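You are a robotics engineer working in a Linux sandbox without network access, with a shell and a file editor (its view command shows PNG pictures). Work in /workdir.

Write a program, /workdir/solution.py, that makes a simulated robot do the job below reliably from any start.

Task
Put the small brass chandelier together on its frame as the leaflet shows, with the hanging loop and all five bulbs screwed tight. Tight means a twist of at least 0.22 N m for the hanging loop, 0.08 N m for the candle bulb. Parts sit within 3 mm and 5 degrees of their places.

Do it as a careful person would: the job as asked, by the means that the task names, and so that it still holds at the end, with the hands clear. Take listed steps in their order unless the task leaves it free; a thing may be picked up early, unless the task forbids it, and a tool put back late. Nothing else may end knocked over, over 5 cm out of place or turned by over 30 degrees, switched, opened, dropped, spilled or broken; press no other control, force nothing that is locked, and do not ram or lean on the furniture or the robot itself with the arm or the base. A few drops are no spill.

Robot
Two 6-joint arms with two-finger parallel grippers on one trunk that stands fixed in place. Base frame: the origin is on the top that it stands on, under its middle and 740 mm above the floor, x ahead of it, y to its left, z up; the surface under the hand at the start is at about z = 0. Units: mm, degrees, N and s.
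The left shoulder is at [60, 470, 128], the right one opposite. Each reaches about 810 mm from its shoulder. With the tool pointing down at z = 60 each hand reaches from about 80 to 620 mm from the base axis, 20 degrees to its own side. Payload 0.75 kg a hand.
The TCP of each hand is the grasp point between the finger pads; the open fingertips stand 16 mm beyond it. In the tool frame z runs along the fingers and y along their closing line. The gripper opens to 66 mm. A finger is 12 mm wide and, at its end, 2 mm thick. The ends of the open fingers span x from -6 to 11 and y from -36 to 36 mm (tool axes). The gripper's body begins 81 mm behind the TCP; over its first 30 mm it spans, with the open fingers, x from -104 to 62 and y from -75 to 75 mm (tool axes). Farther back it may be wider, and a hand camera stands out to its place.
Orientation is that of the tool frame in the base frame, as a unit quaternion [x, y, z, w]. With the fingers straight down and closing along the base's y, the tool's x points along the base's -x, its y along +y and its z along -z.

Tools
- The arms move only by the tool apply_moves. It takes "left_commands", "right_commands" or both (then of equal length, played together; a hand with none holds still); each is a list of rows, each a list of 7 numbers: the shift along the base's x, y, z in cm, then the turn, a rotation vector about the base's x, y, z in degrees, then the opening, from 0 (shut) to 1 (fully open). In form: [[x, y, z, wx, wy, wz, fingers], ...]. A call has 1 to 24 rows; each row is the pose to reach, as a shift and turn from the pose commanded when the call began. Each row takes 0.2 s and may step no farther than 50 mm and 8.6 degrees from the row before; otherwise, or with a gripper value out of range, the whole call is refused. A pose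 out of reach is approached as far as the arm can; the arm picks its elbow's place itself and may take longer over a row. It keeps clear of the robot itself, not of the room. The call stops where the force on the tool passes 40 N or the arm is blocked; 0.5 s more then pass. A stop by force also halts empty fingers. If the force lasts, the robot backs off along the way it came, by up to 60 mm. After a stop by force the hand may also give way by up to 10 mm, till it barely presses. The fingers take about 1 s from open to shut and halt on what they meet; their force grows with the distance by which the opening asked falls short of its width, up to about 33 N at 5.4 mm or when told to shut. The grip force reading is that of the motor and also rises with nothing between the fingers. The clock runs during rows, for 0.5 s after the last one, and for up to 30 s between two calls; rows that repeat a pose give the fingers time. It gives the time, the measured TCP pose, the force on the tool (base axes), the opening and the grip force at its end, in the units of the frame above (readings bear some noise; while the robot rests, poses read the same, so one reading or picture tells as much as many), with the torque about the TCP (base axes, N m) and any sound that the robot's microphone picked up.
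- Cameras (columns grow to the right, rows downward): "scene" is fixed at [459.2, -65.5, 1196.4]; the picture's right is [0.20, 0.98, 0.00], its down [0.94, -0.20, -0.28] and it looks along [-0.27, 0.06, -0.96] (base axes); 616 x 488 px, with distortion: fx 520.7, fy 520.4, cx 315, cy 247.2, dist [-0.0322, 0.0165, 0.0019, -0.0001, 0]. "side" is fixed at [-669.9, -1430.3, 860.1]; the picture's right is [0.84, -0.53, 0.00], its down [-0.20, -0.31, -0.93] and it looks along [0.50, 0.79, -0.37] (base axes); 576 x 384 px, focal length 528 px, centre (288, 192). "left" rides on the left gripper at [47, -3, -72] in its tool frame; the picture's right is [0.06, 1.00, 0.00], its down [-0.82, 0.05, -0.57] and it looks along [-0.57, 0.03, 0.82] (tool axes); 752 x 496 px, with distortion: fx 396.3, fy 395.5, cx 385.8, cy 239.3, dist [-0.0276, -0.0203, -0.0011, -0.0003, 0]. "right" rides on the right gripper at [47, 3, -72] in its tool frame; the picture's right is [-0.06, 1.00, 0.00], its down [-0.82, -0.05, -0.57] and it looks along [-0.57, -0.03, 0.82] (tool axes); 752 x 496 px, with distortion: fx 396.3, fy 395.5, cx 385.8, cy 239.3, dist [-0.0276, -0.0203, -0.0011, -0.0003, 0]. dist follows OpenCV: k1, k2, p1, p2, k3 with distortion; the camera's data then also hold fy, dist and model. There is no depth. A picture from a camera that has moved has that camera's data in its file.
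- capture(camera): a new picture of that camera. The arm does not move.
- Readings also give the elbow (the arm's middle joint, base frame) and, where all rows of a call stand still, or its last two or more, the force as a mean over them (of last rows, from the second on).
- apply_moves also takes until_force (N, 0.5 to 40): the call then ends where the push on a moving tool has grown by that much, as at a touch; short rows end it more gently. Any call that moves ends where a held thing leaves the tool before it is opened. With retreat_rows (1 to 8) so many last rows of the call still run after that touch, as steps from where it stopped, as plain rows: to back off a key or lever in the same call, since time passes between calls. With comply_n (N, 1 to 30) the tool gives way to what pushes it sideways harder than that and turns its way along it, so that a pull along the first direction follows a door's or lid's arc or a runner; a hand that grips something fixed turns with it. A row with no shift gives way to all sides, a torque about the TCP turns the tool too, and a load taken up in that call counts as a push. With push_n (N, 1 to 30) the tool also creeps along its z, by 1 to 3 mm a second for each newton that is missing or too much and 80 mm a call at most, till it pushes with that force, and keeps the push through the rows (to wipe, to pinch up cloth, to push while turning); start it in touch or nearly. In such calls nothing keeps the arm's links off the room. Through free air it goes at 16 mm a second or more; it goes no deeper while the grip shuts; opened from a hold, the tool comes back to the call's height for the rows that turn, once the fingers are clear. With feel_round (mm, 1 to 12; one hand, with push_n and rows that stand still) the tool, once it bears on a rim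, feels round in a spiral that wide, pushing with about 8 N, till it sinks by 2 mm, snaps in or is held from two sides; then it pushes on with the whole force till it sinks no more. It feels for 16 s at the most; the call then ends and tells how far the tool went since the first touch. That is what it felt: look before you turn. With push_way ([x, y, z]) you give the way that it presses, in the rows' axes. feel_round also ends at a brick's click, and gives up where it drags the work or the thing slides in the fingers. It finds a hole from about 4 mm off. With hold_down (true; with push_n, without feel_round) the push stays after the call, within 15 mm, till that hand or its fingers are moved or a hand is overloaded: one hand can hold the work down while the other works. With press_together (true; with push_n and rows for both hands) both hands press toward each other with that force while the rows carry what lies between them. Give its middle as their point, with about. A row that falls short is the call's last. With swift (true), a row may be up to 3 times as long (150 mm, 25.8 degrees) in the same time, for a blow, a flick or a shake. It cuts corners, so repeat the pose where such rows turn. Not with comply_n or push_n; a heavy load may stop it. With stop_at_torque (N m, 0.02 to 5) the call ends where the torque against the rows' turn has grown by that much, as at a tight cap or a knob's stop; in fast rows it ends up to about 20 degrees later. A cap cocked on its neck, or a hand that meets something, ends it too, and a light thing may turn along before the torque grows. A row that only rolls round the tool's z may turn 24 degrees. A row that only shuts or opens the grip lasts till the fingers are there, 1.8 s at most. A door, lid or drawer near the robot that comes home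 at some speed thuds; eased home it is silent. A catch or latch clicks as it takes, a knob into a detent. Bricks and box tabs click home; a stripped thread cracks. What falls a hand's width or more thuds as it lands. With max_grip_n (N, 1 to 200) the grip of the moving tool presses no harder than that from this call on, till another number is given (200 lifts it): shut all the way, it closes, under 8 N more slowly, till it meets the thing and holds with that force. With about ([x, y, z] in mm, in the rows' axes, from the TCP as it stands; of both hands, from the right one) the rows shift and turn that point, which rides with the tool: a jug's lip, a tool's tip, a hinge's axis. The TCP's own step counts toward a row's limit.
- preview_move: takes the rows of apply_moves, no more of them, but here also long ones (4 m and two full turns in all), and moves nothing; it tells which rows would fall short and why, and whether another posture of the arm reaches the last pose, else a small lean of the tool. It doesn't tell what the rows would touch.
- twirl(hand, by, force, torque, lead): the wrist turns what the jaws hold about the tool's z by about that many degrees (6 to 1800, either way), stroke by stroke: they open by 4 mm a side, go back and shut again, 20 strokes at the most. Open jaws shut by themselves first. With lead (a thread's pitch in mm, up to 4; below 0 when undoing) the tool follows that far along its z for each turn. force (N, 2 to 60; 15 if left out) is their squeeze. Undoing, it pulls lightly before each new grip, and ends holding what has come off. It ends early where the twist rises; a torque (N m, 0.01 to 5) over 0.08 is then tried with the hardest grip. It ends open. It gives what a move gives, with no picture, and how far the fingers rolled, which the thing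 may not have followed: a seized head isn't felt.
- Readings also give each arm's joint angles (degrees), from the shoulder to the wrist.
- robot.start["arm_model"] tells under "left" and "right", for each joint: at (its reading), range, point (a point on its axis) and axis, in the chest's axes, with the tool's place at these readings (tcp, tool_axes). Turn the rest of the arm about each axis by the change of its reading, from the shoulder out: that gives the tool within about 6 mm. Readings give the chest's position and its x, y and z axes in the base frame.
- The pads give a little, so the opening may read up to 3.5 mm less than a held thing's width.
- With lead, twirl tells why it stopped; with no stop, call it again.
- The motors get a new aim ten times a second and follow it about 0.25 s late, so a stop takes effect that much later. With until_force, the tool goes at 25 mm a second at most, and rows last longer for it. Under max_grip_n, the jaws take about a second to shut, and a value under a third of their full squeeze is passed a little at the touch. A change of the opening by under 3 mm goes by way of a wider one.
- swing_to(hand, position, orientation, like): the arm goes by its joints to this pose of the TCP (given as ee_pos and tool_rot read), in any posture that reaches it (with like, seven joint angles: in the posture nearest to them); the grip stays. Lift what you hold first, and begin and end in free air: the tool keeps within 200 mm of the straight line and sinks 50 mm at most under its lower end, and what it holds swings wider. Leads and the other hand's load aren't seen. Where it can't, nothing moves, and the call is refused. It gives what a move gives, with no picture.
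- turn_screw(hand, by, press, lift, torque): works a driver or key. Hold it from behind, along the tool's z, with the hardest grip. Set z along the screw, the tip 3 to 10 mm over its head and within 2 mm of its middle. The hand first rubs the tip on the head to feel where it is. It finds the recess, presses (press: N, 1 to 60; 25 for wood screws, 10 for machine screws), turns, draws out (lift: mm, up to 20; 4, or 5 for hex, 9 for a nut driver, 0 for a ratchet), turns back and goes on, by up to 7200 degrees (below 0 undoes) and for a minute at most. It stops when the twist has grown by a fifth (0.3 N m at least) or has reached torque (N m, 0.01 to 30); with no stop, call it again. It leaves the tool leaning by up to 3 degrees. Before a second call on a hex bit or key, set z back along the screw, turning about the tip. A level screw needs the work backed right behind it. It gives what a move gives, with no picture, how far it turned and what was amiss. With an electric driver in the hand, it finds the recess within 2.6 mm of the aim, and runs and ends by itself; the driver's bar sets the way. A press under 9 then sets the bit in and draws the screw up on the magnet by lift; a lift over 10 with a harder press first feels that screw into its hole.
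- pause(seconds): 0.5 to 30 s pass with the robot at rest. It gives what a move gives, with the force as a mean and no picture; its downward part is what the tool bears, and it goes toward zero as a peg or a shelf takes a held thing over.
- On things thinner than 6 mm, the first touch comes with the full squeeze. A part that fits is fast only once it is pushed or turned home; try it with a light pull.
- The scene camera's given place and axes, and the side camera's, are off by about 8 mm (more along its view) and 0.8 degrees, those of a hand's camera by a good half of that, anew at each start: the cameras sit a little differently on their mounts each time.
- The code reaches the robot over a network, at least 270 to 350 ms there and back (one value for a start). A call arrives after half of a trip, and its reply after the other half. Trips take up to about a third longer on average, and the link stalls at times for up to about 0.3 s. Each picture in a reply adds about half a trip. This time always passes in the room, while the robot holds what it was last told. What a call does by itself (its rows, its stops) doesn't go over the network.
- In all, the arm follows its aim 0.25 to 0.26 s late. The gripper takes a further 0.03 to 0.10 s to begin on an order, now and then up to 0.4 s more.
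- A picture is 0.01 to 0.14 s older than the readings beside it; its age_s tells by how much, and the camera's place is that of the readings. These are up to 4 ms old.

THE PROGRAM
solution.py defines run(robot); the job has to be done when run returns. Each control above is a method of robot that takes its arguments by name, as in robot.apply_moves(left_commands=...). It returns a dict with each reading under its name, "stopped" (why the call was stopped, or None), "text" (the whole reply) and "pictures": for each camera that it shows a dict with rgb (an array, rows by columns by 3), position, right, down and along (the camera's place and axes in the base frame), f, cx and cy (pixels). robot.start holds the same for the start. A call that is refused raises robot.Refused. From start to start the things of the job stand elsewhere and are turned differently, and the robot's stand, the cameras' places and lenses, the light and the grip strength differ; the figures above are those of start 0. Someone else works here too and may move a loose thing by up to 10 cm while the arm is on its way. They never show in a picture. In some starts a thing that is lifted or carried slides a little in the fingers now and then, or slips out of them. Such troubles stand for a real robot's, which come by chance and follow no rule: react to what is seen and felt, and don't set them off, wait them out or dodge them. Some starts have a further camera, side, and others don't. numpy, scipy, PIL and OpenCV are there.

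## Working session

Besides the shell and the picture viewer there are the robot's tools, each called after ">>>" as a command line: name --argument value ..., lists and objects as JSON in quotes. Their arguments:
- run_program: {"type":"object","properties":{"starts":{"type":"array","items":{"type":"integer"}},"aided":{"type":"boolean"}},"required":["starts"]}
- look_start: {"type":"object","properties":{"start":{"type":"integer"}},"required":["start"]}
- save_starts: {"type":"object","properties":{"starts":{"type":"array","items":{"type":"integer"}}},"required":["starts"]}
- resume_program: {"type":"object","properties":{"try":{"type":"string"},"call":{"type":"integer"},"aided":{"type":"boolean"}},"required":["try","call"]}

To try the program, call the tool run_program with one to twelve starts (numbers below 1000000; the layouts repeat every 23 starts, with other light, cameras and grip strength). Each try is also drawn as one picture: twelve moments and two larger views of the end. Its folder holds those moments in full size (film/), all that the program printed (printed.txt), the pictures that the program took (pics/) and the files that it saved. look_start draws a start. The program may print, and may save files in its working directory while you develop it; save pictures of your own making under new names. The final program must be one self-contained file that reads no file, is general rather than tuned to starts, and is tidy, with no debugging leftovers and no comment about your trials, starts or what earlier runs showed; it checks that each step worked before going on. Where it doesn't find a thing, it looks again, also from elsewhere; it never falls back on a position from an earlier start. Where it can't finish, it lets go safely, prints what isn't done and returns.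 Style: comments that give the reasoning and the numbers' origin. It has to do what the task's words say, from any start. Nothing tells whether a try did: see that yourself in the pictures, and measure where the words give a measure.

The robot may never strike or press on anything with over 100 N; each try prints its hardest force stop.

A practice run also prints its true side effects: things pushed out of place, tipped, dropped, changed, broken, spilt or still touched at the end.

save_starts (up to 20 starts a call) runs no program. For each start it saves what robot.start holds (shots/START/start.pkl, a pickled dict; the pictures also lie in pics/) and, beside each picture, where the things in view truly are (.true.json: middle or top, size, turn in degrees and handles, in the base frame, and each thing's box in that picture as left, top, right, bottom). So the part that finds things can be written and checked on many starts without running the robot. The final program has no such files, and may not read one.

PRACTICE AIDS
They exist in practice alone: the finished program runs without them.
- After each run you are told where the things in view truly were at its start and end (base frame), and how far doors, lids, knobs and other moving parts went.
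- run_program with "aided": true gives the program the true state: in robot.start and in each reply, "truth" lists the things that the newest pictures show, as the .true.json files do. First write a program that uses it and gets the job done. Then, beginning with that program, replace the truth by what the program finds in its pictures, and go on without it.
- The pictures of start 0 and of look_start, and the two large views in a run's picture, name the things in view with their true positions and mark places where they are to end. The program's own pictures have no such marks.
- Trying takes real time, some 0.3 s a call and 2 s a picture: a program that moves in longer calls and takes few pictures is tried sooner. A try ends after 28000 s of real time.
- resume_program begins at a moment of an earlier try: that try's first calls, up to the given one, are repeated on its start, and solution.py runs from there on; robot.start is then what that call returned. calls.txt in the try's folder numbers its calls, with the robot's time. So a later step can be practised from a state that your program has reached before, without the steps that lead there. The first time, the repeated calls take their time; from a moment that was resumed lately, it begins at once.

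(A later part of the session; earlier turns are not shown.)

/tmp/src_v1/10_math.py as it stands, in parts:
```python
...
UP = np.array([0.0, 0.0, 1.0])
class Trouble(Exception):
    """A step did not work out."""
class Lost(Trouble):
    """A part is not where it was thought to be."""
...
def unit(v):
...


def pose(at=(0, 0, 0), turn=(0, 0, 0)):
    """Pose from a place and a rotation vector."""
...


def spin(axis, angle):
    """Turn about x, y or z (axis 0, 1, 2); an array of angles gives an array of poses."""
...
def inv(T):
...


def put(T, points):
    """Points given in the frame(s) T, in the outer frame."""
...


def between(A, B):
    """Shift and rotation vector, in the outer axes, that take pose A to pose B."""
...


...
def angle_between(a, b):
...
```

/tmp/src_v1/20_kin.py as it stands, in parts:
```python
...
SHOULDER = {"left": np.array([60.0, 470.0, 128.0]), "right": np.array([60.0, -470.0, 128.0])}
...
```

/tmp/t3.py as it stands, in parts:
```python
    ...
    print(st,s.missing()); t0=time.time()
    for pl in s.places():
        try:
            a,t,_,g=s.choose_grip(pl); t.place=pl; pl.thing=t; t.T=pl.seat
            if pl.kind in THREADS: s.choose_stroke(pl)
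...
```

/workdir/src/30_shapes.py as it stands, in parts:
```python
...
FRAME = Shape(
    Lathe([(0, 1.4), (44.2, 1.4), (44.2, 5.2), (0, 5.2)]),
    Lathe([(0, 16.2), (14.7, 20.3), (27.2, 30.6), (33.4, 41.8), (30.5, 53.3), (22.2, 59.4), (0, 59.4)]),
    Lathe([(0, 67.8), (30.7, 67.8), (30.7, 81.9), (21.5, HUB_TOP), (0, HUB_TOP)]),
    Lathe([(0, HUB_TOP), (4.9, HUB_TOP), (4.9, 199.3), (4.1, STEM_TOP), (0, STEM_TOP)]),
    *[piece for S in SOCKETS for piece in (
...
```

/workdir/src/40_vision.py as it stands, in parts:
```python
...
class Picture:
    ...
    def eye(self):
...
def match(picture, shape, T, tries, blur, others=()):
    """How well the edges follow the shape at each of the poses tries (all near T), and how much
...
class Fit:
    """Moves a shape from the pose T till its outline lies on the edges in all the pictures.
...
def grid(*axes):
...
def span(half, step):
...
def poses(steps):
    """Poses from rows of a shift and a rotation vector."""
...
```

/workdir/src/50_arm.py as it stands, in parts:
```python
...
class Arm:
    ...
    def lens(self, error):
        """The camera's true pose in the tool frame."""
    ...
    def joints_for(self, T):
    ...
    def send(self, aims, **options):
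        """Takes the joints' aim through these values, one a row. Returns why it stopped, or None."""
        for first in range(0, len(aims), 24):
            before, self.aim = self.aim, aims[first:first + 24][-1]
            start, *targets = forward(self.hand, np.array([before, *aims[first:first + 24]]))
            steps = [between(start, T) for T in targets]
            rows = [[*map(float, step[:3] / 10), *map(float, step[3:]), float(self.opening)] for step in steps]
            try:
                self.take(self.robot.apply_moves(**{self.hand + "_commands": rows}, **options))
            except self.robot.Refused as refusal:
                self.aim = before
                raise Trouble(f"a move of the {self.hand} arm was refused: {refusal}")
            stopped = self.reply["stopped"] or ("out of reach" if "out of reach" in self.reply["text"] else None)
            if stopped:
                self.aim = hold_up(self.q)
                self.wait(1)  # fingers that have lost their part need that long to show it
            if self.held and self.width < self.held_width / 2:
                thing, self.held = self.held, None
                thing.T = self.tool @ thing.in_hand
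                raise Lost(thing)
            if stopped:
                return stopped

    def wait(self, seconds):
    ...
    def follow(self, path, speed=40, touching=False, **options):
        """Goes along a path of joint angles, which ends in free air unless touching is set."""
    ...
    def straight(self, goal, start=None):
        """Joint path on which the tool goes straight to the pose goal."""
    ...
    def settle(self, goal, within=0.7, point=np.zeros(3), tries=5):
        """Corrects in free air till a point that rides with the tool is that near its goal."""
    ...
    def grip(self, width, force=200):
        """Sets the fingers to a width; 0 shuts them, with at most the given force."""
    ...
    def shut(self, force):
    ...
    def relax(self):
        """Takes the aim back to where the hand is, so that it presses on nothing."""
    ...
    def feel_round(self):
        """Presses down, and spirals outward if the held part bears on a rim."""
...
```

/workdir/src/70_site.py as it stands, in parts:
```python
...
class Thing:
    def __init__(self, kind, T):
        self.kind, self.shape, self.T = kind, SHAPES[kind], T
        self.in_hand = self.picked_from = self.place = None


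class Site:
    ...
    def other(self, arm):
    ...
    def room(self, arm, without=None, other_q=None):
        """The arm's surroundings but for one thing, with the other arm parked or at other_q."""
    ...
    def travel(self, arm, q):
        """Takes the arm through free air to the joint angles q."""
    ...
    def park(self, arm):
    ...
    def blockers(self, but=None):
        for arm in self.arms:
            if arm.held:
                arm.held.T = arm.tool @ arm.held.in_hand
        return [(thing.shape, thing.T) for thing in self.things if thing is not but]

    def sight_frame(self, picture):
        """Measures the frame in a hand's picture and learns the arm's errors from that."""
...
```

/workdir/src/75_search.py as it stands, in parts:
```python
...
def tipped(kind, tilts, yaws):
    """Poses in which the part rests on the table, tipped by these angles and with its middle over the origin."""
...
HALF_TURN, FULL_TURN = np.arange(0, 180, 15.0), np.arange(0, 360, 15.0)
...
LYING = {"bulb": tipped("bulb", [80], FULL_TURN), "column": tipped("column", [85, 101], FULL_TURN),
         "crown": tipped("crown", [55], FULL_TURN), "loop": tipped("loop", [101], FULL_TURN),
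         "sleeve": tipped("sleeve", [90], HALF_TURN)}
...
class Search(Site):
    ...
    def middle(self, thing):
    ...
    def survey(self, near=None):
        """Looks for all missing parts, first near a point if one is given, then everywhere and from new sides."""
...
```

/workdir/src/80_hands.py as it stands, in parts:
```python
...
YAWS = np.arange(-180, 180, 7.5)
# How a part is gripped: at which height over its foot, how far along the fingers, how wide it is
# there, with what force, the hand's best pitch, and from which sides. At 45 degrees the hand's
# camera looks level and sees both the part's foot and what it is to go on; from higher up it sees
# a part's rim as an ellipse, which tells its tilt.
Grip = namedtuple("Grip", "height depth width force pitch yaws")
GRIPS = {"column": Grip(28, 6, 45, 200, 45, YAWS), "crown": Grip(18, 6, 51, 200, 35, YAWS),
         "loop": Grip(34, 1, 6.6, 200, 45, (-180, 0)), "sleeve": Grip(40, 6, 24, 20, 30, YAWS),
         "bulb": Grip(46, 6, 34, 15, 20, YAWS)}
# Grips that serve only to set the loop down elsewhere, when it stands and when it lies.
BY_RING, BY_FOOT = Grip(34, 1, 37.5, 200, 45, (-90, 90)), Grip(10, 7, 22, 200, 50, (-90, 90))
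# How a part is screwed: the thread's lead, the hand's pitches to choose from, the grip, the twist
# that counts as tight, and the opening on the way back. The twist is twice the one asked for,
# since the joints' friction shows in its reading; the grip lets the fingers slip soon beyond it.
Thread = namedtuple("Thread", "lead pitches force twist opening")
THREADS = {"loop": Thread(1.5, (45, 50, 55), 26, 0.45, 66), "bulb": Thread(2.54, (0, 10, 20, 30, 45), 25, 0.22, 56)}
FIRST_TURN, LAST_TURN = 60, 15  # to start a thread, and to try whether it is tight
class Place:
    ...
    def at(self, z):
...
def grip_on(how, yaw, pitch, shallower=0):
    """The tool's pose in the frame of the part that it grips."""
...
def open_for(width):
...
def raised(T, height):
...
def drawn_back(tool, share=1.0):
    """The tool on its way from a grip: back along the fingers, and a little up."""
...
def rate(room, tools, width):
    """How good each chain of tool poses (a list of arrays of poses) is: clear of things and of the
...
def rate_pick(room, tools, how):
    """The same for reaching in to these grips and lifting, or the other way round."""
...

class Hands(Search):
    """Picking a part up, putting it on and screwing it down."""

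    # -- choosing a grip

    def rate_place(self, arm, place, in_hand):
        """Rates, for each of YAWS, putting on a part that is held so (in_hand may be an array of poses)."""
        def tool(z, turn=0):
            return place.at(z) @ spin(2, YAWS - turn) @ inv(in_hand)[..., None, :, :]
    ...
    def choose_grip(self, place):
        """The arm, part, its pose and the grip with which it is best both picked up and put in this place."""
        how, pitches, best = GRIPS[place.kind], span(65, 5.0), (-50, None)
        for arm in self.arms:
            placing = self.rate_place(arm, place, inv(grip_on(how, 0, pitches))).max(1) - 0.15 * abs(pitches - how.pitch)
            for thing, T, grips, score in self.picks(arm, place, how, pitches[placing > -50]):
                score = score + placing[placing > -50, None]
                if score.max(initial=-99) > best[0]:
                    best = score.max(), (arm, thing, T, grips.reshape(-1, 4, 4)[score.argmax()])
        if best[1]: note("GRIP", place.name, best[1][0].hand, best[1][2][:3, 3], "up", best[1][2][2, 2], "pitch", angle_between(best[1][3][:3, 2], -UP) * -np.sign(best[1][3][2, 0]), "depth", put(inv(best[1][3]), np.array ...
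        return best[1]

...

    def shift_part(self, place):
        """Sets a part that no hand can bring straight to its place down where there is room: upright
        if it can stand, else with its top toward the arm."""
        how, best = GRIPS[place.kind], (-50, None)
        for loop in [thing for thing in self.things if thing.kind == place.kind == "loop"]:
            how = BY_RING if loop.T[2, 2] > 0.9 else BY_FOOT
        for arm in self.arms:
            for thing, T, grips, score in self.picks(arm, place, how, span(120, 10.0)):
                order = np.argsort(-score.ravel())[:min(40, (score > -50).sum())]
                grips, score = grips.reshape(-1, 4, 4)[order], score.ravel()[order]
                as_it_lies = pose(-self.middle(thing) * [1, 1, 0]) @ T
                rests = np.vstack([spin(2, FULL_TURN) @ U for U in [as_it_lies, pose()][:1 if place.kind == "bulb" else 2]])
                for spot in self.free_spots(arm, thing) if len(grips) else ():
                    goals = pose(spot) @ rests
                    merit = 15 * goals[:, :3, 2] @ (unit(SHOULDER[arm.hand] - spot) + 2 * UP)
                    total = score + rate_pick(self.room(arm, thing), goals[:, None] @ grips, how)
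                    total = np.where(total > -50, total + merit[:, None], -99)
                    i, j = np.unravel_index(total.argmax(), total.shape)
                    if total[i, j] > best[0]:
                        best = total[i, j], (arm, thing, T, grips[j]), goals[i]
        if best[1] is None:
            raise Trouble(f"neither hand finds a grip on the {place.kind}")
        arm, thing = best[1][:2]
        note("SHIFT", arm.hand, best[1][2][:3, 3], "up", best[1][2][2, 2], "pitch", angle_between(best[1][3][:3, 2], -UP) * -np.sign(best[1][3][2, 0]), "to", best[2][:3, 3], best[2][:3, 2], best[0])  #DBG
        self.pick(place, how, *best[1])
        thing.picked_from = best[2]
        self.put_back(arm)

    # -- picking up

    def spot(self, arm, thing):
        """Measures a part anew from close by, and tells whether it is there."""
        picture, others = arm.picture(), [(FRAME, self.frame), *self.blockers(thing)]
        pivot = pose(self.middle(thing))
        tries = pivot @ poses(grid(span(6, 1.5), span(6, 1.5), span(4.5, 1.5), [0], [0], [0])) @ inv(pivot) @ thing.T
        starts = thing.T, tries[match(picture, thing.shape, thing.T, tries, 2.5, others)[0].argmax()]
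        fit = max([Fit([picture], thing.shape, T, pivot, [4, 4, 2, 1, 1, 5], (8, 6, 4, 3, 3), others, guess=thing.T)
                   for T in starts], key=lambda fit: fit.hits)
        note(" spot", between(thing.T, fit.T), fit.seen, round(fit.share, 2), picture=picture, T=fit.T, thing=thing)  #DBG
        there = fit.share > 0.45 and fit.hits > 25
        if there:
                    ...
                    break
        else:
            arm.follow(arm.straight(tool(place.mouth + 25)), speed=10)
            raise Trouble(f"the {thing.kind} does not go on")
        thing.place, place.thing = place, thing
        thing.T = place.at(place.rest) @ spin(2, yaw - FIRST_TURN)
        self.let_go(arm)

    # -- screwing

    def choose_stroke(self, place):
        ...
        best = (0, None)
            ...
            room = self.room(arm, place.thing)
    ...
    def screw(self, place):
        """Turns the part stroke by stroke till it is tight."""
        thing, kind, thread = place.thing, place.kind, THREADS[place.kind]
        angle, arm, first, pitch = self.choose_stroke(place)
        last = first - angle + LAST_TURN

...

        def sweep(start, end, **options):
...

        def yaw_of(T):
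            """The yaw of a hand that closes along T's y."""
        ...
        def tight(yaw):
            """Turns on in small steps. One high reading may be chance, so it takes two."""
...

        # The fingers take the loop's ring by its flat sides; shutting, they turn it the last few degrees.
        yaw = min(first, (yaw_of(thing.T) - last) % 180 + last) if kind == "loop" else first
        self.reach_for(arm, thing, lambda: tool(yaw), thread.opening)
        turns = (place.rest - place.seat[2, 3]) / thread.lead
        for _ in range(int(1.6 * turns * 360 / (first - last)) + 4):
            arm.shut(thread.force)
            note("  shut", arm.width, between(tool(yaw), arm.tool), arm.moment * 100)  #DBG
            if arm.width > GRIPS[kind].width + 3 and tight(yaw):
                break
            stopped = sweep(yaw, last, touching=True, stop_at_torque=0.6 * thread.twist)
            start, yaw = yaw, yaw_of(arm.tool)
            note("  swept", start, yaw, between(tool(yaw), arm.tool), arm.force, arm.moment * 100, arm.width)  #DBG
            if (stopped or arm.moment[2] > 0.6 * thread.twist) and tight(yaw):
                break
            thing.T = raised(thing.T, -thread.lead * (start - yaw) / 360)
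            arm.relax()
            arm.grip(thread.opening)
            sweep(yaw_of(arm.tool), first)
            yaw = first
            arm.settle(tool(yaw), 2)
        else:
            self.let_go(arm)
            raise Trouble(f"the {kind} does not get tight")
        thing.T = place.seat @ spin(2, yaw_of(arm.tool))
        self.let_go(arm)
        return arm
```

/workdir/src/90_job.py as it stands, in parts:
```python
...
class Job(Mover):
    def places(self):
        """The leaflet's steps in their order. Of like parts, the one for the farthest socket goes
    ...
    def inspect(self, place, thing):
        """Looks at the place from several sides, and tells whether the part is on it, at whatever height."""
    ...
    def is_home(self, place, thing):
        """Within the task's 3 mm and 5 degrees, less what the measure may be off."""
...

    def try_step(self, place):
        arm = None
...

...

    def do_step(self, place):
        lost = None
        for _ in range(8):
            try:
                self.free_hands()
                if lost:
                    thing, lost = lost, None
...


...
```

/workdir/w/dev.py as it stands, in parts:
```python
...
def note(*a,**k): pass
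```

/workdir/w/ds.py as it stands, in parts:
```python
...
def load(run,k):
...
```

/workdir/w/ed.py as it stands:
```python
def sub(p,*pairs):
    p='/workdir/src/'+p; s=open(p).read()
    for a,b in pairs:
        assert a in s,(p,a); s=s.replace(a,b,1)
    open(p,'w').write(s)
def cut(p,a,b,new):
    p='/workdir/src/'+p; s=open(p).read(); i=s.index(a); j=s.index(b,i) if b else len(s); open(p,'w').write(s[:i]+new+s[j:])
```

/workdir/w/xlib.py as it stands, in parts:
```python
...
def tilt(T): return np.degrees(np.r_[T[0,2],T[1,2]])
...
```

```bash
cd /workdir/w; export OMP_NUM_THREADS=1; cp -r ../src /tmp/src_030; python3 - <<'E'
from ed import *
sub('50_arm.py',("""            if self.held and self.width < self.held_width / 2:
                thing, self.held = self.held, None
                thing.T = self.tool @ thing.in_hand
                raise Lost(thing)
            if stopped:
                return stopped
""","""            if self.held:
                self.check_grip()
            if stopped:
                return stopped

    def check_grip(self):
        \"\"\"Empty fingers read under 1 mm. The pads' give changes the opening by well under a quarter.\"\"\"
        thing = self.held
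        thing.T = self.tool @ thing.in_hand
        if self.width < 1:
            self.held = None
            raise Lost(thing)
        if self.width < 0.75 * self.held_width:
            self.held_width = 0
            raise Trouble(f"the {thing.kind} has slid in the fingers")
"""))
sub('70_site.py',("""        self.in_hand = self.picked_from = self.place = None
""","""        self.place = None  # the place on the frame that it is on
        self.how = self.grip = self.in_hand = self.spare_spot = None  # set while it is held
"""),("""        for arm in self.arms:
            if arm.held:
                arm.held.T = arm.tool @ arm.held.in_hand
        return [(thing""","""        return [(thing"""))
cut('80_hands.py','# How a part is gripped','# How a part is screwed','''# How a part is gripped: at which height over its foot, how far along the fingers, how wide it is
# there, with what force, the hand's best pitch, and the yaws and pitches to choose from. At 45
# degrees the hand's camera looks level and sees the part's foot well; from higher up it sees a
# part's rim as an ellipse, which tells its tilt. The loop is held by the flat sides of its ring,
# and the fingers hide its foot if the pitch is under 30 degrees.
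Grip = namedtuple("Grip", "height depth width force pitch yaws pitches")
PITCHES = span(65, 5.0)
GRIPS = {"column": Grip(28, 6, 45, 200, 45, YAWS, PITCHES), "crown": Grip(18, 6, 51, 200, 35, YAWS, PITCHES),
         "loop": Grip(34, 1, 6.6, 200, 45, (-180, 0), PITCHES[PITCHES >= 30]),
         "sleeve": Grip(40, 6, 24, 20, 30, YAWS, PITCHES), "bulb": Grip(46, 6, 34, 15, 20, YAWS, PITCHES)}
# A loop that lies is taken by its foot, at such pitches that the fingers pass the ring.
BY_FOOT = Grip(8, 8, 23, 200, 70, (-90, 90), np.array([65.0, 70, 75, 80, 90, 100, 110, 120]))
''')
sub('80_hands.py',('"bulb": Thread(2.54, (0, 10, 20, 30, 45), 25, 0.22, 56)','"bulb": Thread(2.54, (0, 10, 20, 30, 45), 25, 0.25, 56)'))
cut('80_hands.py','class Hands(Search)','    # -- screwing','''class Fitting:
    """The part that an arm holds, near its place. Heights are those of the part's foot."""

    def __init__(self, arm, place, yaw):
        self.arm, self.place, self.yaw = arm, place, yaw
        self.error = np.eye(4)  # of the arm at this very place, as the shift that the frame seems to have

    def tool(self, z, turn=0):
        return self.error @ self.place.at(z) @ spin(2, self.yaw - turn) @ inv(self.arm.held.in_hand)

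    def foot(self):
        """How far the part is off its place's axis, and its height."""
        x, y, z = (inv(self.error @ self.place.at(0)) @ self.arm.tool @ self.arm.held.in_hand)[:3, 3]
        return np.hypot(x, y), z

    def height(self):
        return self.foot()[1]

    def tell(self, tag):  #DBG
        F = inv(self.error @ self.place.at(self.place.mouth)) @ self.arm.tool @ self.arm.held.in_hand; note("  ", tag, F[:3, 3], "tilt", F[:2, 2] * 57.3, "F", self.arm.force, "w", self.arm.width)  #DBG

    def go(self, z, turn=0, speed=5, touching=True):
        self.arm.follow(self.arm.straight(self.tool(z, turn)), speed, touching)

    def hover(self):
        """Centres the part over the mouth, and tells whether that has worked. Friction makes the
        hand miss its height by up to 7 mm; a part that touches already is not drawn off again."""
        arm, mouth = self.arm, self.place.mouth
        self.go(mouth + 8, speed=10, touching=False)
        for _ in range(6):
            off, z = self.foot()
            upright = np.linalg.norm(between(arm.tool, self.tool(z))[3:]) < 1
            if (off < 0.8 and upright) or (off < 2.5 and z < mouth + 0.5):
                break
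            arm.follow([arm.joints_for(self.tool(np.clip(z, mouth + 6, mouth + 9)))])
        self.tell("over")  #DBG
        return self.foot()[0] < 3

    def lower(self):
        """Lowers the part till it rests, and tells whether it has gone on."""
        place = self.place
        self.go(place.mouth - 8)
        self.tell("down")  #DBG
        if self.height() > place.mouth - 3:
            self.arm.feel_round()
            self.tell("felt")  #DBG
        if place.kind in THREADS:
            return self.start_thread()
        if self.height() < place.mouth - 3:
            self.go(place.rest - 4, speed=10)
            self.tell("home")  #DBG
        return self.height() < place.rest + 15  # if it binds this far down, it slides home once it is let go

    def start_thread(self):
        """Turned a little under light pressure, a part that has taken the thread resists a pull.
        The pull grows till it reads more than the joints' friction does."""
        arm, rest = self.arm, self.place.rest
        self.go(rest - 5)
        arm.follow(arm.joints_for(self.tool(rest - 5, np.linspace(0, FIRST_TURN, 15))), touching=True)
        low = self.height()
        self.tell("turned")  #DBG
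        for pull in (10, 14, 18, 22) if low > rest - 7 else ():
            self.go(low + pull, FIRST_TURN)
            self.tell("pulled")  #DBG
            if self.height() > low + 4:
                break
            if arm.force[2] < -4:
                return True
        return False


class Hands(Search):
    """Picking a part up, putting it on and screwing it down."""

    # -- choosing a grip

    def rate_place(self, arm, place, in_hand, width):
        """Rates, for each of YAWS, putting on a part that is held so (in_hand may be an array of poses)."""
        def tool(z, turn=0):
            return place.at(z) @ spin(2, YAWS - turn) @ inv(in_hand)[..., None, :, :]

        turns = np.linspace(0, FIRST_TURN, 4) if place.kind in THREADS else [0]
        chain = [tool(place.mouth + 25), tool(place.mouth), *[tool(place.rest, turn) for turn in turns]]
        chain += [drawn_back(chain[-1], 0.5), drawn_back(chain[-1])]
        return rate(self.room(arm), chain, open_for(width))

    def loose(self, kind):
        """The loose parts of a kind, each with its pose and the way to grip it."""
        for thing in [thing for thing in self.things if thing.kind == kind and not thing.place]:
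            lies = thing.T[2, 2] < 0.9
            yield thing, thing.T, BY_FOOT if lies and kind == "loop" else GRIPS[kind]
            if lies and kind == "sleeve":  # it goes on either way up
                yield thing, thing.T @ pose(thing.shape.middle) @ spin(0, 180) @ pose(-thing.shape.middle), GRIPS[kind]

    def rate_grips(self, arm, place, thing, T, how, pitches):
        """Grips on a part at the pose T and their scores, by depth, pitch and yaw. A shallow grip is
        less firm, but keeps the fingertips off the table beside a part that lies, and off the arm's foot."""
        grips = np.array([grip_on(how, how.yaws, pitches[:, None], shallower) for shallower in (0, 5)])
        score = rate_pick(self.room(arm, thing), T @ grips, how) - np.array([0, 5])[:, None, None]
        for failed in place.tried:  # within some 25 degrees of a grip that came to nothing
            score -= 20 * (np.linalg.norm((T @ grips - failed)[..., :3, :] * [100, 100, 100, 1], axis=(-1, -2)) < 60)
        return grips, score

    def choose_grip(self, place):
        """The arm, part, its pose and the grip with which it is best both picked up and put in this place."""
        best = (-50, None)
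        for arm in self.arms:
            placings = {}
            for thing, T, how in self.loose(place.kind):
                if how.width not in placings:
                    placing = self.rate_place(arm, place, inv(grip_on(how, 0, how.pitches)), how.width).max(1)
                    placings[how.width] = placing - 0.15 * abs(how.pitches - how.pitch)
                placing = placings[how.width]
                if placing.max() > -50:
                    grips, score = self.rate_grips(arm, place, thing, T, how, how.pitches[placing > -50])
                    score = score + placing[placing > -50, None]
                    if score.max() > best[0]:
                        best = score.max(), (arm, thing, T, how, grips.reshape(-1, 4, 4)[score.argmax()])
        if best[1]: note("GRIP", place.name, best[1][0].hand, best[1][2][:3, 3], "up", best[1][2][2, 2], "pitch", angle_between(best[1][4][:3, 2], -UP) * -np.sign(best[1][4][2, 0]), "depth", put(inv(best[1][4]), np.array([[0, 0, best[1][3].height]]))[0, 2], "score", best[0])  #DBG
        return best[1]

    def free_spots(self, arm, thing):
        """The three places with most room for a part in the part of the table that the arm reaches best."""
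        spots = grid(np.arange(60, 440, 30.0), span(420, 30), [thing.shape.size])
        spots = spots[abs(np.linalg.norm((spots - SHOULDER[arm.hand])[:, :2], axis=1) - 310) < 60]
        spots = spots[np.argsort(-self.room(arm, thing).tree.query(spots)[0])[:3]]
        return spots * [1, 1, 0]

    def choose_shift(self, place):
        """The same as choose_grip, and a pose to set the part down in where there is room: upright if
        it can stand, else with its top toward the arm. Tipped by 20 degrees, the loop and the crown
        right themselves."""
        best = (-50, None, None)
        for arm in self.arms:
            for thing, T, how in self.loose(place.kind):
                pitches = np.r_[-how.pitches, how.pitches] if how is BY_FOOT else span(120, 10.0)
                grips, score = self.rate_grips(arm, place, thing, T, how, pitches)
                order = np.argsort(-score.ravel())[:min(40, (score > -50).sum())]
                grips, score = grips.reshape(-1, 4, 4)[order], score.ravel()[order]
                tilts = {"bulb": [], "loop": [0, 20, -20], "crown": [0, 20]}.get(place.kind, [0])
                rests = np.array([*spin(2, FULL_TURN) @ pose(-self.middle(thing) * [1, 1, 0]) @ T,
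                                  *tipped(place.kind, tilts, FULL_TURN)])
                for spot in self.free_spots(arm, thing) if len(grips) else ():
                    goals, to_arm = pose(spot) @ rests, unit((SHOULDER[arm.hand] - spot) * [1, 1, 0])
                    merit = 15 * goals[:, :3, 2] @ (to_arm + 3 * UP)
                    if place.kind == "loop":  # its ring should point at the arm
                        merit += 20 * abs(goals[:, :3, 0] @ to_arm) * goals[:, 2, 2]
                    total = score + rate_pick(self.room(arm, thing), goals[:, None] @ grips, how)
                    total = np.where(total > -50, total + merit[:, None], -99)
                    i, j = np.unravel_index(total.argmax(), total.shape)
                    if total[i, j] > best[0]:
                        best = total[i, j], (arm, thing, T, how, grips[j]), goals[i]
        if best[1] is None:
            raise Trouble(f"neither hand finds a grip on the {place.kind}")
        note("SHIFT", best[1][0].hand, best[1][2][:3, 3], "up", best[1][2][2, 2], "pitch", angle_between(best[1][4][:3, 2], -UP) * -np.sign(best[1][4][2, 0]), "to", best[2][:3, 3], best[2][:3, 2], best[0])  #DBG
        return best[1:]

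    # -- picking up

    def spot(self, arm, thing):
        """Measures a part anew from close by, and tells whether it is there."""
        picture, others = arm.picture(), [(FRAME, self.frame), *self.blockers(thing)]
        pivot = pose(self.middle(thing))
        tries = pivot @ poses(grid(span(6, 1.5), span(6, 1.5), span(4.5, 1.5), [0], [0], [0])) @ inv(pivot) @ thing.T
        starts = thing.T, tries[match(picture, thing.shape, thing.T, tries, 2.5, others)[0].argmax()]
        fit = max([Fit([picture], thing.shape, T, pivot, [4, 4, 2, 1, 1, 5], (8, 6, 4, 3, 3), others, guess=thing.T)
                   for T in starts], key=lambda fit: fit.hits)
        note(" spot", between(thing.T, fit.T), fit.seen, round(fit.share, 2), picture=picture, T=fit.T, thing=thing)  #DBG
        there = fit.share > 0.45 and fit.hits > 25
        if there:
            thing.T = fit.T
        return there

    def measure_held(self, arm, picture):
        """Measures how the part sits in the fingers, and returns how far (mm and degrees together)
        it has slid along the pads, swung between them or rolled on them."""
        thing, tool = arm.held, picture.T @ inv(arm.lens(arm.error))
        guess = tool @ thing.in_hand
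        x, _, z = -thing.in_hand[:3, 2]
        pivot = tool @ pose([1, 0, thing.how.depth]) @ spin(1, np.degrees(np.arctan2(x, z)))  # z down the part
        shifts = pivot @ poses(grid(span(7.5, 1.5), span(3, 0.75), span(7.5, 1.5), [0], [0], [0])) @ inv(pivot)
        starts = []
        for T in pivot @ poses(grid([0], [0], [0], span(4, 4), span(20, 4), [0])) @ inv(pivot) @ guess:
            score = match(picture, thing.shape, T, shifts @ T, 2.5)[0]
            starts.append((score.max(), shifts[score.argmax()] @ T))
        starts = [guess] + [T for _, T in sorted(starts, key=lambda start: -start[0])[:12]]
        still = Fit([picture], thing.shape, guess, pivot, [1, 1, 1, 0.5, 0.5, 3], (5, 4, 3, 3))
        fits = [still] + [Fit([picture], thing.shape, T, pivot, [3, 1.5, 3, 1.5, 2, 3], (8, 6, 4, 3, 3)) for T in starts]

        def slide(fit):
            return between(np.eye(4), inv(pivot) @ fit.T @ inv(guess) @ pivot)[:5]

        # A fit gains nothing by hiding its outline behind the fingers. Of fits that are about as
        # good, the one with the least slide is the likeliest.
        fit = max(fits, key=lambda fit: fit.hits / max(fit.seen, still.seen, 1) - 0.006 * np.linalg.norm(slide(fit)))
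        note(" held", slide(fit), fit.seen, round(fit.share, 2), "est tilt", angle_between(fit.T[:3, 2], UP), picture=picture, T=fit.T, thing=thing)  #DBG
        if fit.share < 0.45:
            raise Trouble(f"the {thing.kind} does not sit in the fingers as it should")
        thing.T, thing.in_hand = fit.T, inv(tool) @ fit.T
        return np.linalg.norm(slide(fit))

    def reach_for(self, arm, thing, tool, width):
        """Takes the open fingers round a part; tool() gives their pose from what is known of the part.
        A loose one is looked at twice on the way, as someone may move it at any time."""
        self.park(self.other(arm))
        self.travel(arm, arm.joints_for(drawn_back(tool())))
        arm.grip(width)
        if not self.spot(arm, thing) and not thing.place:
            raise Lost(thing)
        arm.follow(arm.straight(tool()), speed=15)
        there = self.spot(arm, thing) or thing.place
        if there:
            arm.settle(tool(), 1.2)
        if not there or np.linalg.norm(between(arm.tool, tool())[:3]) > 6:
            self.withdraw(arm)
            raise Trouble(f"the {arm.hand} hand does not get to the {thing.kind}") if there else Lost(thing)

    def withdraw(self, arm):
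        arm.follow(arm.straight(drawn_back(arm.tool)), speed=15)

    def pick(self, place, arm, thing, T, how, grip):
        thing.T, thing.how, thing.grip = T, how, grip
        place.tried.append(T @ grip)
        self.reach_for(arm, thing, lambda: thing.T @ grip, open_for(how.width))
        arm.shut(how.force)
        note(" shut", arm.width, between(thing.T @ grip, arm.tool))  #DBG
        if not -4 < arm.width - how.width < 3:
            self.let_go(arm, how.width)
            raise Lost(thing)
        thing.in_hand, thing.spare_spot = inv(arm.tool) @ thing.T, thing.T
        arm.held, arm.held_width = thing, arm.width
        arm.follow(arm.straight(raised(arm.tool, 50)), speed=15)
        self.measure_held(arm, arm.picture())

    def let_go(self, arm, width):
        arm.held = None
        arm.relax()
        arm.grip(open_for(max(width, arm.width)))
        self.withdraw(arm)

    def set_down(self, arm):
        """Sets the held part on its spare spot. It may hang lower in the fingers than is known, so
        the hand goes down slowly and stops at a touch."""
        thing = arm.held
        tools = thing.spare_spot @ np.array([inv(thing.in_hand), thing.grip])
        tool = tools[0 if rate_pick(self.room(arm), tools, thing.how)[0] > 0 else 1]
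        self.travel(arm, arm.joints_for(raised(tool, 55)))
        if not arm.follow(arm.straight(raised(tool, 20)), speed=4, until_force=12):
            arm.settle(raised(tool, 18), tries=3)
            arm.follow(arm.straight(raised(tool, -3)), speed=4, touching=True, until_force=12)
        note(" set down", between(tool, arm.tool), arm.force, arm.width)  #DBG
        thing.T = thing.spare_spot
        self.let_go(arm, thing.how.width)

    # -- putting on

    def carry(self, arm, place):
        """Takes the held part over its place, turned so that the hand has most room."""
        thing = arm.held
        score = self.rate_place(arm, place, thing.in_hand, thing.how.width)
        if score.max() < 0:
            raise Trouble(f"the {arm.hand} hand can't bring the {thing.kind} to its place")
        fitting = Fitting(arm, place, YAWS[(np.roll(score, 1) + 10 * score + np.roll(score, -1)).argmax()])
        self.travel(arm, arm.joints_for(fitting.tool(place.mouth + 22)))
        return fitting

    def put_on(self, arm, place):
        """Takes the held part to its place, lowers it till it rests, starts its thread if it has one, and lets go."""
        thing, fitting = arm.held, self.carry(arm, place)
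        for _ in range(5):
            picture = arm.picture()
            if self.measure_held(arm, picture) > 7:
                fitting = self.carry(arm, place)
                continue
            self.sight_frame(picture)
            fit = Fit([picture], FRAME, self.frame, place.at(place.mouth), [1, 1, 1, 0.3, 0.3, 0.3], (4, 3, 2), self.blockers())
            fitting.error = fit.T @ inv(self.frame)
            note(" local", between(place.seat, fitting.error @ place.seat), fit.seen, round(fit.share, 2), picture=picture, T=fit.T)  #DBG
            if fitting.hover() and fitting.lower():
                thing.place, place.thing = place, thing
                thing.T = place.at(place.rest) @ spin(2, fitting.yaw - FIRST_TURN)
                return self.let_go(arm, thing.how.width)
            fitting.go(place.mouth + 22, speed=10, touching=False)
        raise Trouble(f"the {thing.kind} does not go on")

''')
cut('80_hands.py','        # The fingers take the loop',None,'''        # The fingers take the loop's ring by its flat sides; shutting, they turn it the last few degrees.
        yaw = min(first, (yaw_of(thing.T) - last) % 180 + last) if kind == "loop" else first
        self.reach_for(arm, thing, lambda: tool(yaw), thread.opening)
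        turns, stops = (place.rest - place.seat[2, 3]) / thread.lead, 0
        for _ in range(int(1.6 * turns * 360 / (first - last)) + 6):
            arm.shut(thread.force)
            note("  shut", arm.width, between(tool(yaw), arm.tool), arm.moment * 100)  #DBG
            if arm.width < width - 5:
                self.let_go(arm, width)
                raise Lost(thing)
            if arm.width > width + 3 and tight(yaw):  # the ring stands askew, and the fingers can't turn it
                break
            stopped = sweep(yaw, last, touching=True, stop_at_torque=0.6 * thread.twist)
            start, yaw = yaw, yaw_of(arm.tool)
            note("  swept", start, yaw, between(tool(yaw), arm.tool), arm.force, arm.moment * 100, arm.width)  #DBG
            # A stop goes by the twist beyond the friction, and is itself over the twist asked for.
            # Weak fingers slip soon after it; then four stops in a row will do.
            stops = stops + 1 if stopped else 0
            if (stopped or arm.moment[2] > 0.6 * thread.twist) and tight(yaw) or stops == 4:
                break
            thing.T = raised(thing.T, -thread.lead * (start - yaw) / 360)
            arm.relax()
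            arm.grip(thread.opening)
            sweep(yaw_of(arm.tool), first)
            yaw = first
            arm.settle(tool(yaw), 2)
        else:
            self.let_go(arm, width)
            return None
        thing.T = place.seat @ spin(2, yaw_of(arm.tool))
        self.let_go(arm, width)
        return arm
''')
sub('80_hands.py',('''"""Turns the part stroke by stroke till it is tight."""
        thing, kind, thread = place.thing, place.kind, THREADS[place.kind]
''','''"""Turns the part stroke by stroke till it is tight. Returns the arm that did it, or None."""
        thing, kind, thread, width = place.thing, place.kind, THREADS[place.kind], GRIPS[place.kind].width
'''))
cut('90_job.py','    def try_step','    def do_step','''    def shift_part(self, place):
        """Sets a part that no hand can bring straight to its place down elsewhere, and looks where it has come to rest."""
        way, goal = self.choose_shift(place)
        arm, thing = way[:2]
        self.pick(place, *way)
        thing.spare_spot = goal
        self.set_down(arm)
        if 0.5 < goal[2, 2] < 0.99:
            thing.T = pose([*goal[:2, 3], 0]) @ spin(2, np.degrees(np.arctan2(goal[1, 0], goal[0, 0])))
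        if not self.spot(arm, thing):
            raise Lost(thing)

    def try_step(self, place):
        arm = None
        if place.thing is None:
            way = self.choose_grip(place)
            if way is None:
                self.shift_part(place)
                raise Trouble(f"the {place.kind} had to be set down elsewhere first")
            arm = way[0]
            self.pick(place, *way)
            self.put_on(arm, place)
        thing, threaded = place.thing, place.kind in THREADS
        if threaded:
            arm = self.screw(place)
        if not (arm and self.spot(arm, thing) and self.is_home(place, thing)):
            if not self.inspect(place, thing):
                raise Lost(thing)
            if thing.T[2, 3] > place.rest + (-1.5 if threaded else 2):
                thing.place = place.thing = None  # to be taken off and put on anew
            if place.thing is None or not self.is_home(place, thing) or (threaded and not arm):
                raise Trouble(f"the {thing.kind} is not home, or not tight")
        note("DONE", place.name, between(place.seat, thing.T))  #DBG
        thing.T = place.seat @ spin(2, between(place.seat, thing.T)[5])
        place.done = True

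    def find_again(self, place, thing):
        """A part that has left the fingers over its place may have dropped onto it."""
        thing.place = place.thing = None
        if np.linalg.norm((thing.T - place.seat)[:2, 3]) < 25 and self.inspect(place, thing):
            if thing.T[2, 3] < place.rest + 2 and angle_between(thing.T[:3, 2], UP) < 4:
                thing.place, place.thing = place, thing
        else:
            self.things.remove(thing)
            self.survey(thing.T[:3, 3])

    def free_hands(self, place=None):
        """A part that is round its stem or in its socket already is let go there; any other is set down."""
        for arm in [arm for arm in self.arms if arm.held]:
            thing = arm.held
            if place and np.linalg.norm((thing.T - place.seat)[:2, 3]) < 5 and thing.T[2, 3] < place.mouth + 1:
                self.let_go(arm, thing.how.width)
                raise Lost(thing)
            self.set_down(arm)

''')
sub('90_job.py',("                self.free_hands()\n","                self.free_hands(place)\n"),("for _ in range(8):\n            try","for _ in range(10):\n            try"))
E
python3 mk.py; cat fake.py; cat /tmp/t19.py; sed -i 's/a,t,_,g=s.choose_grip(pl); t.place/w=s.choose_grip(pl) or s.choose_shift(pl)[0]; t=w[1]; t.place/; s/for pl in s.places():/for pl in s.places()[:3]:/' /tmp/t3.py; (python3 /tmp/t3.py $(seq 0 11) > /tmp/o1 & python3 /tmp/t3.py $(seq 12 22) > /tmp/o2; wait); cat /tmp/o1 /tmp/o2 | grep "loop\|SHIFT\|!!\|{" | cut -c1-150
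```

```text
# kinematic stand-in for the robot, to catch plain bugs offline
from dev import *
class Fake:
    class Refused(Exception): pass
    def __init__(s,start):
        s.start=pickle.load(open(f'/workdir/shots/{start}/start.pkl','rb')); s.r={k:v for k,v in s.start.items() if k!='pictures'}
        s.T={h:read_pose(h,s.r) for h in HANDS}; s.mount={h:inv(s.T[h])@camera_pose(s.start['pictures'][h]) for h in HANDS}; s.n=0; s.rows=0; s.q={h:inverse(h,s.T[h]) for h in HANDS}; s.r['text']='time'
    def apply_moves(s,**kw):
        s.n+=1; s.r=dict(s.r)
        for h in HANDS:
            if h+'_commands' in kw:
                rows=np.array(kw[h+'_commands']); assert 1<=len(rows)<=24; s.rows+=len(rows)
                P=[s.T[h]]+[moved(s.T[h],r[:6]*[10,10,10,1,1,1]) for r in rows]
                for a,b in zip(P,P[1:]):
                    d=between(a,b); assert np.linalg.norm(d[:3])<50 and np.linalg.norm(d[3:])<8.6,d
                for U in P: a=inverse(h,U); s.q[h]=np.clip(s.q[h],a-PLAY*1.1,a+PLAY*1.1)
                s.T[h]=P[-1]; T=forward(h,s.q[h]); q=s.q[h]*([-1,1,1,-1,1,-1] if h=='left' else 1)
                s.r[h+'_ee_pos']=T[:3,3]; s.r[h+'_tool_rot']=Rotation.from_matrix(T[:3,:3]).as_quat(); s.r[h+'_joint angles']=np.insert(q,2,0); s.r[h+'_grip_width']=rows[-1,6]*66
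        return s.r
    def pause(s,seconds): return s.r
    def capture(s,camera):
        p=dict(s.start['pictures'][camera])
        if camera in HANDS:
            C=forward(camera,s.q[camera])@s.mount[camera]; p.update(position=C[:3,3],right=C[:3,0],down=C[:3,1],along=C[:3,2])
        return dict(pictures={camera:p},text='')
import sys; sys.path.insert(0,'/workdir/w')
from ds import *
import dev; dev.note=lambda *a,**k: print('  ',*[round(x,2) if isinstance(x,float) else x for x in a])
run='029_start2'
s,P,G,d=load(run,1); s.things=[Thing(k,T) for k,T in pickle.load(open(f'/tmp/th_{run}.pkl','rb'))]; s.floor=0
def pick(place,how,arm,thing,T,grip): thing.T=T; s.th=thing
def pb(arm): s.th.T=s.th.picked_from
s.pick=pick; s.put_back=pb
pl=s.places()[2]
t0=time.time(); print(s.choose_grip(pl)); s.shift_part(pl); s.choose_grip(pl); print(time.time()-t0)
rng=np.random.default_rng(1); PL=s.places()
for pl in (PL[2],):
    keep=[t for t in s.things]; mine=[t for t in s.things if t.kind==pl.kind]
    for t in mine[1:]: t.place=True
    th=mine[0]; T0=th.T
    for i in range(6):
        while 1:
            xy=rng.uniform([50,-350],[500,400]); th.T=pose([*xy,0])@LYING[pl.kind][rng.integers(len(LYING[pl.kind]))]
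            if s.room(s.left,th).tree.query(put(th.T,th.shape.skin[::10]))[0].min()>3: break
        print(pl.kind,xy.round()); t0=time.time()
        try:
            for k in range(3):
                if s.choose_grip(pl): break
                s.shift_part(pl)
            else: print('   !!!! loops')
        except Trouble as e: print('   !!!!',e)
    th.T=T0
0 {}
   GRIP hanging loop left [313. 314.   0.] up 1.0 pitch 45.0 depth 1.0 score 42.5
1 {}
   GRIP hanging loop left [280. 337.   0.] up 1.0 pitch 45.0 depth 1.0 score 42.34
2 {}
  !!!! hanging loop neither hand finds a grip on the loop
3 {}
   GRIP hanging loop left [305. 461.   0.] up 1.0 pitch 45.0 depth 1.0 score 38.63
4 {}
   GRIP hanging loop left [328. 472.   0.] up 1.0 pitch 40.0 depth 1.0 score 41.74
5 {}
   GRIP hanging loop left [231. 441.   0.] up 1.0 pitch 30.0 depth 1.0 score 39.54
6 {}
   GRIP hanging loop left [382. 305.   0.] up 1.0 pitch 40.0 depth 1.0 score 36.93
7 {}
   GRIP hanging loop left [433. 312.   0.] up 1.0 pitch 45.0 depth 1.0 score 42.5
8 {}
   GRIP hanging loop left [255. 425.   0.] up 1.0 pitch 35.0 depth 1.0 score 41.5
9 {}
   GRIP hanging loop left [266. 457.   0.] up 1.0 pitch 35.0 depth 1.0 score 40.81
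10 {}
   GRIP hanging loop left [363. 468.   0.] up 1.0 pitch 45.0 depth 1.0 score 42.5
11 {}
   GRIP hanging loop left [330. 418.   0.] up 1.0 pitch 45.0 depth 1.0 score 42.5
12 {}
   GRIP hanging loop left [336. 340.   0.] up 1.0 pitch 45.0 depth 1.0 score 42.89
13 {}
   GRIP hanging loop left [401. 438.   0.] up 1.0 pitch 45.0 depth 1.0 score 42.5
14 {}
   GRIP hanging loop left [311. 449.   0.] up 1.0 pitch 35.0 depth 1.0 score 41.5
15 {}
   GRIP hanging loop left [249. 420.   0.] up 1.0 pitch 30.0 depth 1.0 score 34.08
16 {}
   GRIP hanging loop left [328. 435.   0.] up 1.0 pitch 45.0 depth 1.0 score 42.5
17 {}
   GRIP hanging loop left [253. 431.   0.] up 1.0 pitch 35.0 depth 1.0 score 41.5
18 {}
   GRIP hanging loop left [233. 472.   0.] up 1.0 pitch 30.0 depth 1.0 score 38.31
19 {}
   GRIP hanging loop left [354. 463.   0.] up 1.0 pitch 45.0 depth 1.0 score 42.5
20 {}
   GRIP hanging loop left [231. 438.   0.] up 1.0 pitch 40.0 depth 1.0 score 36.26
21 {}
   GRIP hanging loop left [247. 447.   0.] up 1.0 pitch 30.0 depth 1.0 score 36.53
22 {}
   GRIP hanging loop left [277. 430.   0.] up 1.0 pitch 35.0 depth 1.0 score 41.06
```

```bash
cd /workdir/w; export OMP_NUM_THREADS=1; python3 - <<'E'
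from ed import *
sub('80_hands.py',("""# A loop that lies is taken by its foot, at such pitches that the fingers pass the ring.
""","""# A loop that lies is taken by its foot, at such pitches that the fingers pass the ring. Across its
# ring it swings easily, so that grip serves only to set it down elsewhere.
BY_RING = Grip(34, 1, 37.5, 200, 45, (-90, 90), None)
"""),("""                pitches = np.r_[-how.pitches, how.pitches] if how is BY_FOOT else span(120, 10.0)
""","""                pitches = np.r_[-how.pitches, how.pitches] if how is BY_FOOT else span(120, 10.0)
"""),("""            for thing, T, how in self.loose(place.kind):
                pitches""","""            ways = list(self.loose(place.kind))
            for thing, T, how in ways + [(thing, T, BY_RING) for thing, T, how in ways if how is GRIPS["loop"]]:
                pitches"""))
E
python3 /tmp/t3.py 2 | cut -c1-150; cat > /tmp/t19.py <<'E'
import sys; sys.path.insert(0,'/workdir/w')
from ds import *
import dev; dev.note=lambda *a,**k: print('  ',*[round(x,2) if isinstance(x,float) else x for x in a])
run='029_start2'
s,P,G,d=load(run,1); s.things=[Thing(k,T) for k,T in pickle.load(open(f'/tmp/th_{run}.pkl','rb'))]; s.floor=0
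def pick(place,arm,thing,T,how,grip): thing.T=T; s.th=thing
def pb(arm): s.th.T=s.th.spare_spot
s.pick=pick; s.set_down=pb; s.spot=lambda *a:True
rng=np.random.default_rng(1); PL=s.places()
for pl in [PL[int(i)] for i in sys.argv[2:]]:
    keep=[t for t in s.things]; mine=[t for t in s.things if t.kind==pl.kind]
    for t in mine[1:]: t.place=True
    th=mine[0]; T0=th.T
    for i in range(int(sys.argv[1])):
        while 1:
            xy=rng.uniform([50,-350],[500,400]); th.T=pose([*xy,0])@LYING[pl.kind][rng.integers(len(LYING[pl.kind]))]
            if s.room(s.left,th).tree.query(put(th.T,th.shape.skin[::10]))[0].min()>3: break
        print(pl.kind,xy.round()); t0=time.time()
        try:
            for k in range(3):
                if s.choose_grip(pl): break
                s.shift_part(pl)
            else: print('   !!!! loops')
        except Trouble as e: print('   !!!!',e)
    th.T=T0
E
python3 /tmp/t19.py 12 2 | cut -c1-150
```

```text
2 {}
   GRIP column left [420. 221.   0.] up 1.0 pitch 45.0 depth 6.0 score 42.87
   GRIP crown left [333. 336.   0.] up 1.0 pitch 35.0 depth 6.0 score 35.58
   SHIFT left [187. 468.   0.] up 1.0 pitch -20.0 to [420.02 420.02   0.  ] [0. 0. 1.] 92.15
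    stroke 157.5 right 135.0 45
time 7.213460445404053
loop [280. 363.]
   GRIP hanging loop left [280.34 388.68  12.69] up -0.19 pitch 70.0 depth 8.0 score 29.82
loop [ 297. -329.]
   GRIP hanging loop right [ 279.04 -347.58   12.69] up -0.19 pitch 80.0 depth 8.0 score 29.62
loop [389.  54.]
   !!!! neither hand finds a grip on the loop
loop [ 405. -123.]
   !!!! neither hand finds a grip on the loop
loop [ 254. -249.]
   GRIP hanging loop right [ 235.8  -267.72   12.69] up -0.19 pitch 80.0 depth 8.0 score 29.62
loop [ 388. -140.]
   SHIFT right [ 380.96 -164.64   12.69] up -0.19 pitch -100.0 to [ 322.38 -317.1    12.69] [-0.85 -0.49 -0.19] 32.11
   SHIFT right [ 322.38 -317.1    12.69] up -0.19 pitch -100.0 to [ 322.38 -317.1    12.69] [-0.85 -0.49 -0.19] 32.27
   SHIFT right [ 322.38 -317.1    12.69] up -0.19 pitch -100.0 to [ 322.38 -317.1    12.69] [-0.85 -0.49 -0.19] 32.27
   !!!! loops
loop [491. 371.]
   GRIP hanging loop left [484.63 346.3   12.69] up -0.19 pitch 70.0 depth 8.0 score 29.82
loop [376.  56.]
   !!!! neither hand finds a grip on the loop
loop [ 282. -263.]
   GRIP hanging loop right [ 269.3  -285.46   12.69] up -0.19 pitch 80.0 depth 8.0 score 29.62
loop [400. 110.]
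   !!!! neither hand finds a grip on the loop
loop [ 257. -303.]
   GRIP hanging loop right [ 256.68 -329.07   12.69] up -0.19 pitch 80.0 depth 8.0 score 29.62
loop [357. 240.]
   !!!! neither hand finds a grip on the loop
```

```bash
cd /workdir/w; export OMP_NUM_THREADS=1; cat > /tmp/t20.py <<'E'
import sys; sys.path.insert(0,'/workdir/w')
from ds import *
run='029_start2'
s,P,G,d=load(run,1); s.things=[Thing(k,T) for k,T in pickle.load(open(f'/tmp/th_{run}.pkl','rb'))]; s.floor=0
PL=s.places(); s.things=[t for t in s.things if t.kind=='leaflet']
for pl in (PL[2],PL[0],PL[1],PL[3],PL[8],PL[12]):
  th=Thing(pl.kind,np.eye(4)); s.things[1:]=[th]
  for xy,h in (([322,-317],'right'),([340,330],'left')):
    out=''
    to=np.degrees(np.arctan2(*(SHOULDER[h][:2]-xy)[::-1]))
    for a in range(0,360,30):
        T=LYING[pl.kind][0]; a0=np.degrees(np.arctan2(T[1,2],T[0,2])); th.T=pose([*xy,0])@spin(2,to+a-a0)@T
        w=s.choose_grip(pl); out+=f' {a}:'+(w[0].hand[0] if w else '-')
    print(pl.name,h,out)
E
python3 /tmp/t20.py
```

```text
hanging loop right  0:- 30:r 60:r 90:r 120:r 150:r 180:r 210:r 240:r 270:r 300:r 330:r
hanging loop left  0:- 30:l 60:l 90:l 120:l 150:l 180:l 210:l 240:l 270:l 300:l 330:l
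column right  0:r 30:r 60:r 90:r 120:r 150:r 180:r 210:r 240:r 270:r 300:r 330:r
column left  0:l 30:l 60:l 90:l 120:l 150:l 180:l 210:l 240:l 270:l 300:l 330:l
crown right  0:r 30:r 60:r 90:r 120:r 150:r 180:r 210:r 240:r 270:r 300:r 330:r
crown left  0:l 30:l 60:l 90:l 120:l 150:l 180:l 210:l 240:l 270:l 300:l 330:l
sleeve 1 right  0:r 30:r 60:r 90:r 120:r 150:r 180:r 210:r 240:r 270:r 300:r 330:r
sleeve 1 left  0:l 30:l 60:l 90:l 120:l 150:l 180:l 210:l 240:l 270:l 300:l 330:l
bulb 1 right  0:r 30:r 60:r 90:r 120:r 150:- 180:r 210:r 240:r 270:r 300:r 330:r
bulb 1 left  0:l 30:l 60:l 90:l 120:l 150:l 180:l 210:l 240:l 270:l 300:l 330:l
bulb 5 right  0:r 30:r 60:r 90:r 120:r 150:r 180:r 210:r 240:r 270:r 300:r 330:r
bulb 5 left  0:l 30:l 60:l 90:l 120:l 150:l 180:l 210:l 240:l 270:l 300:l 330:l
```

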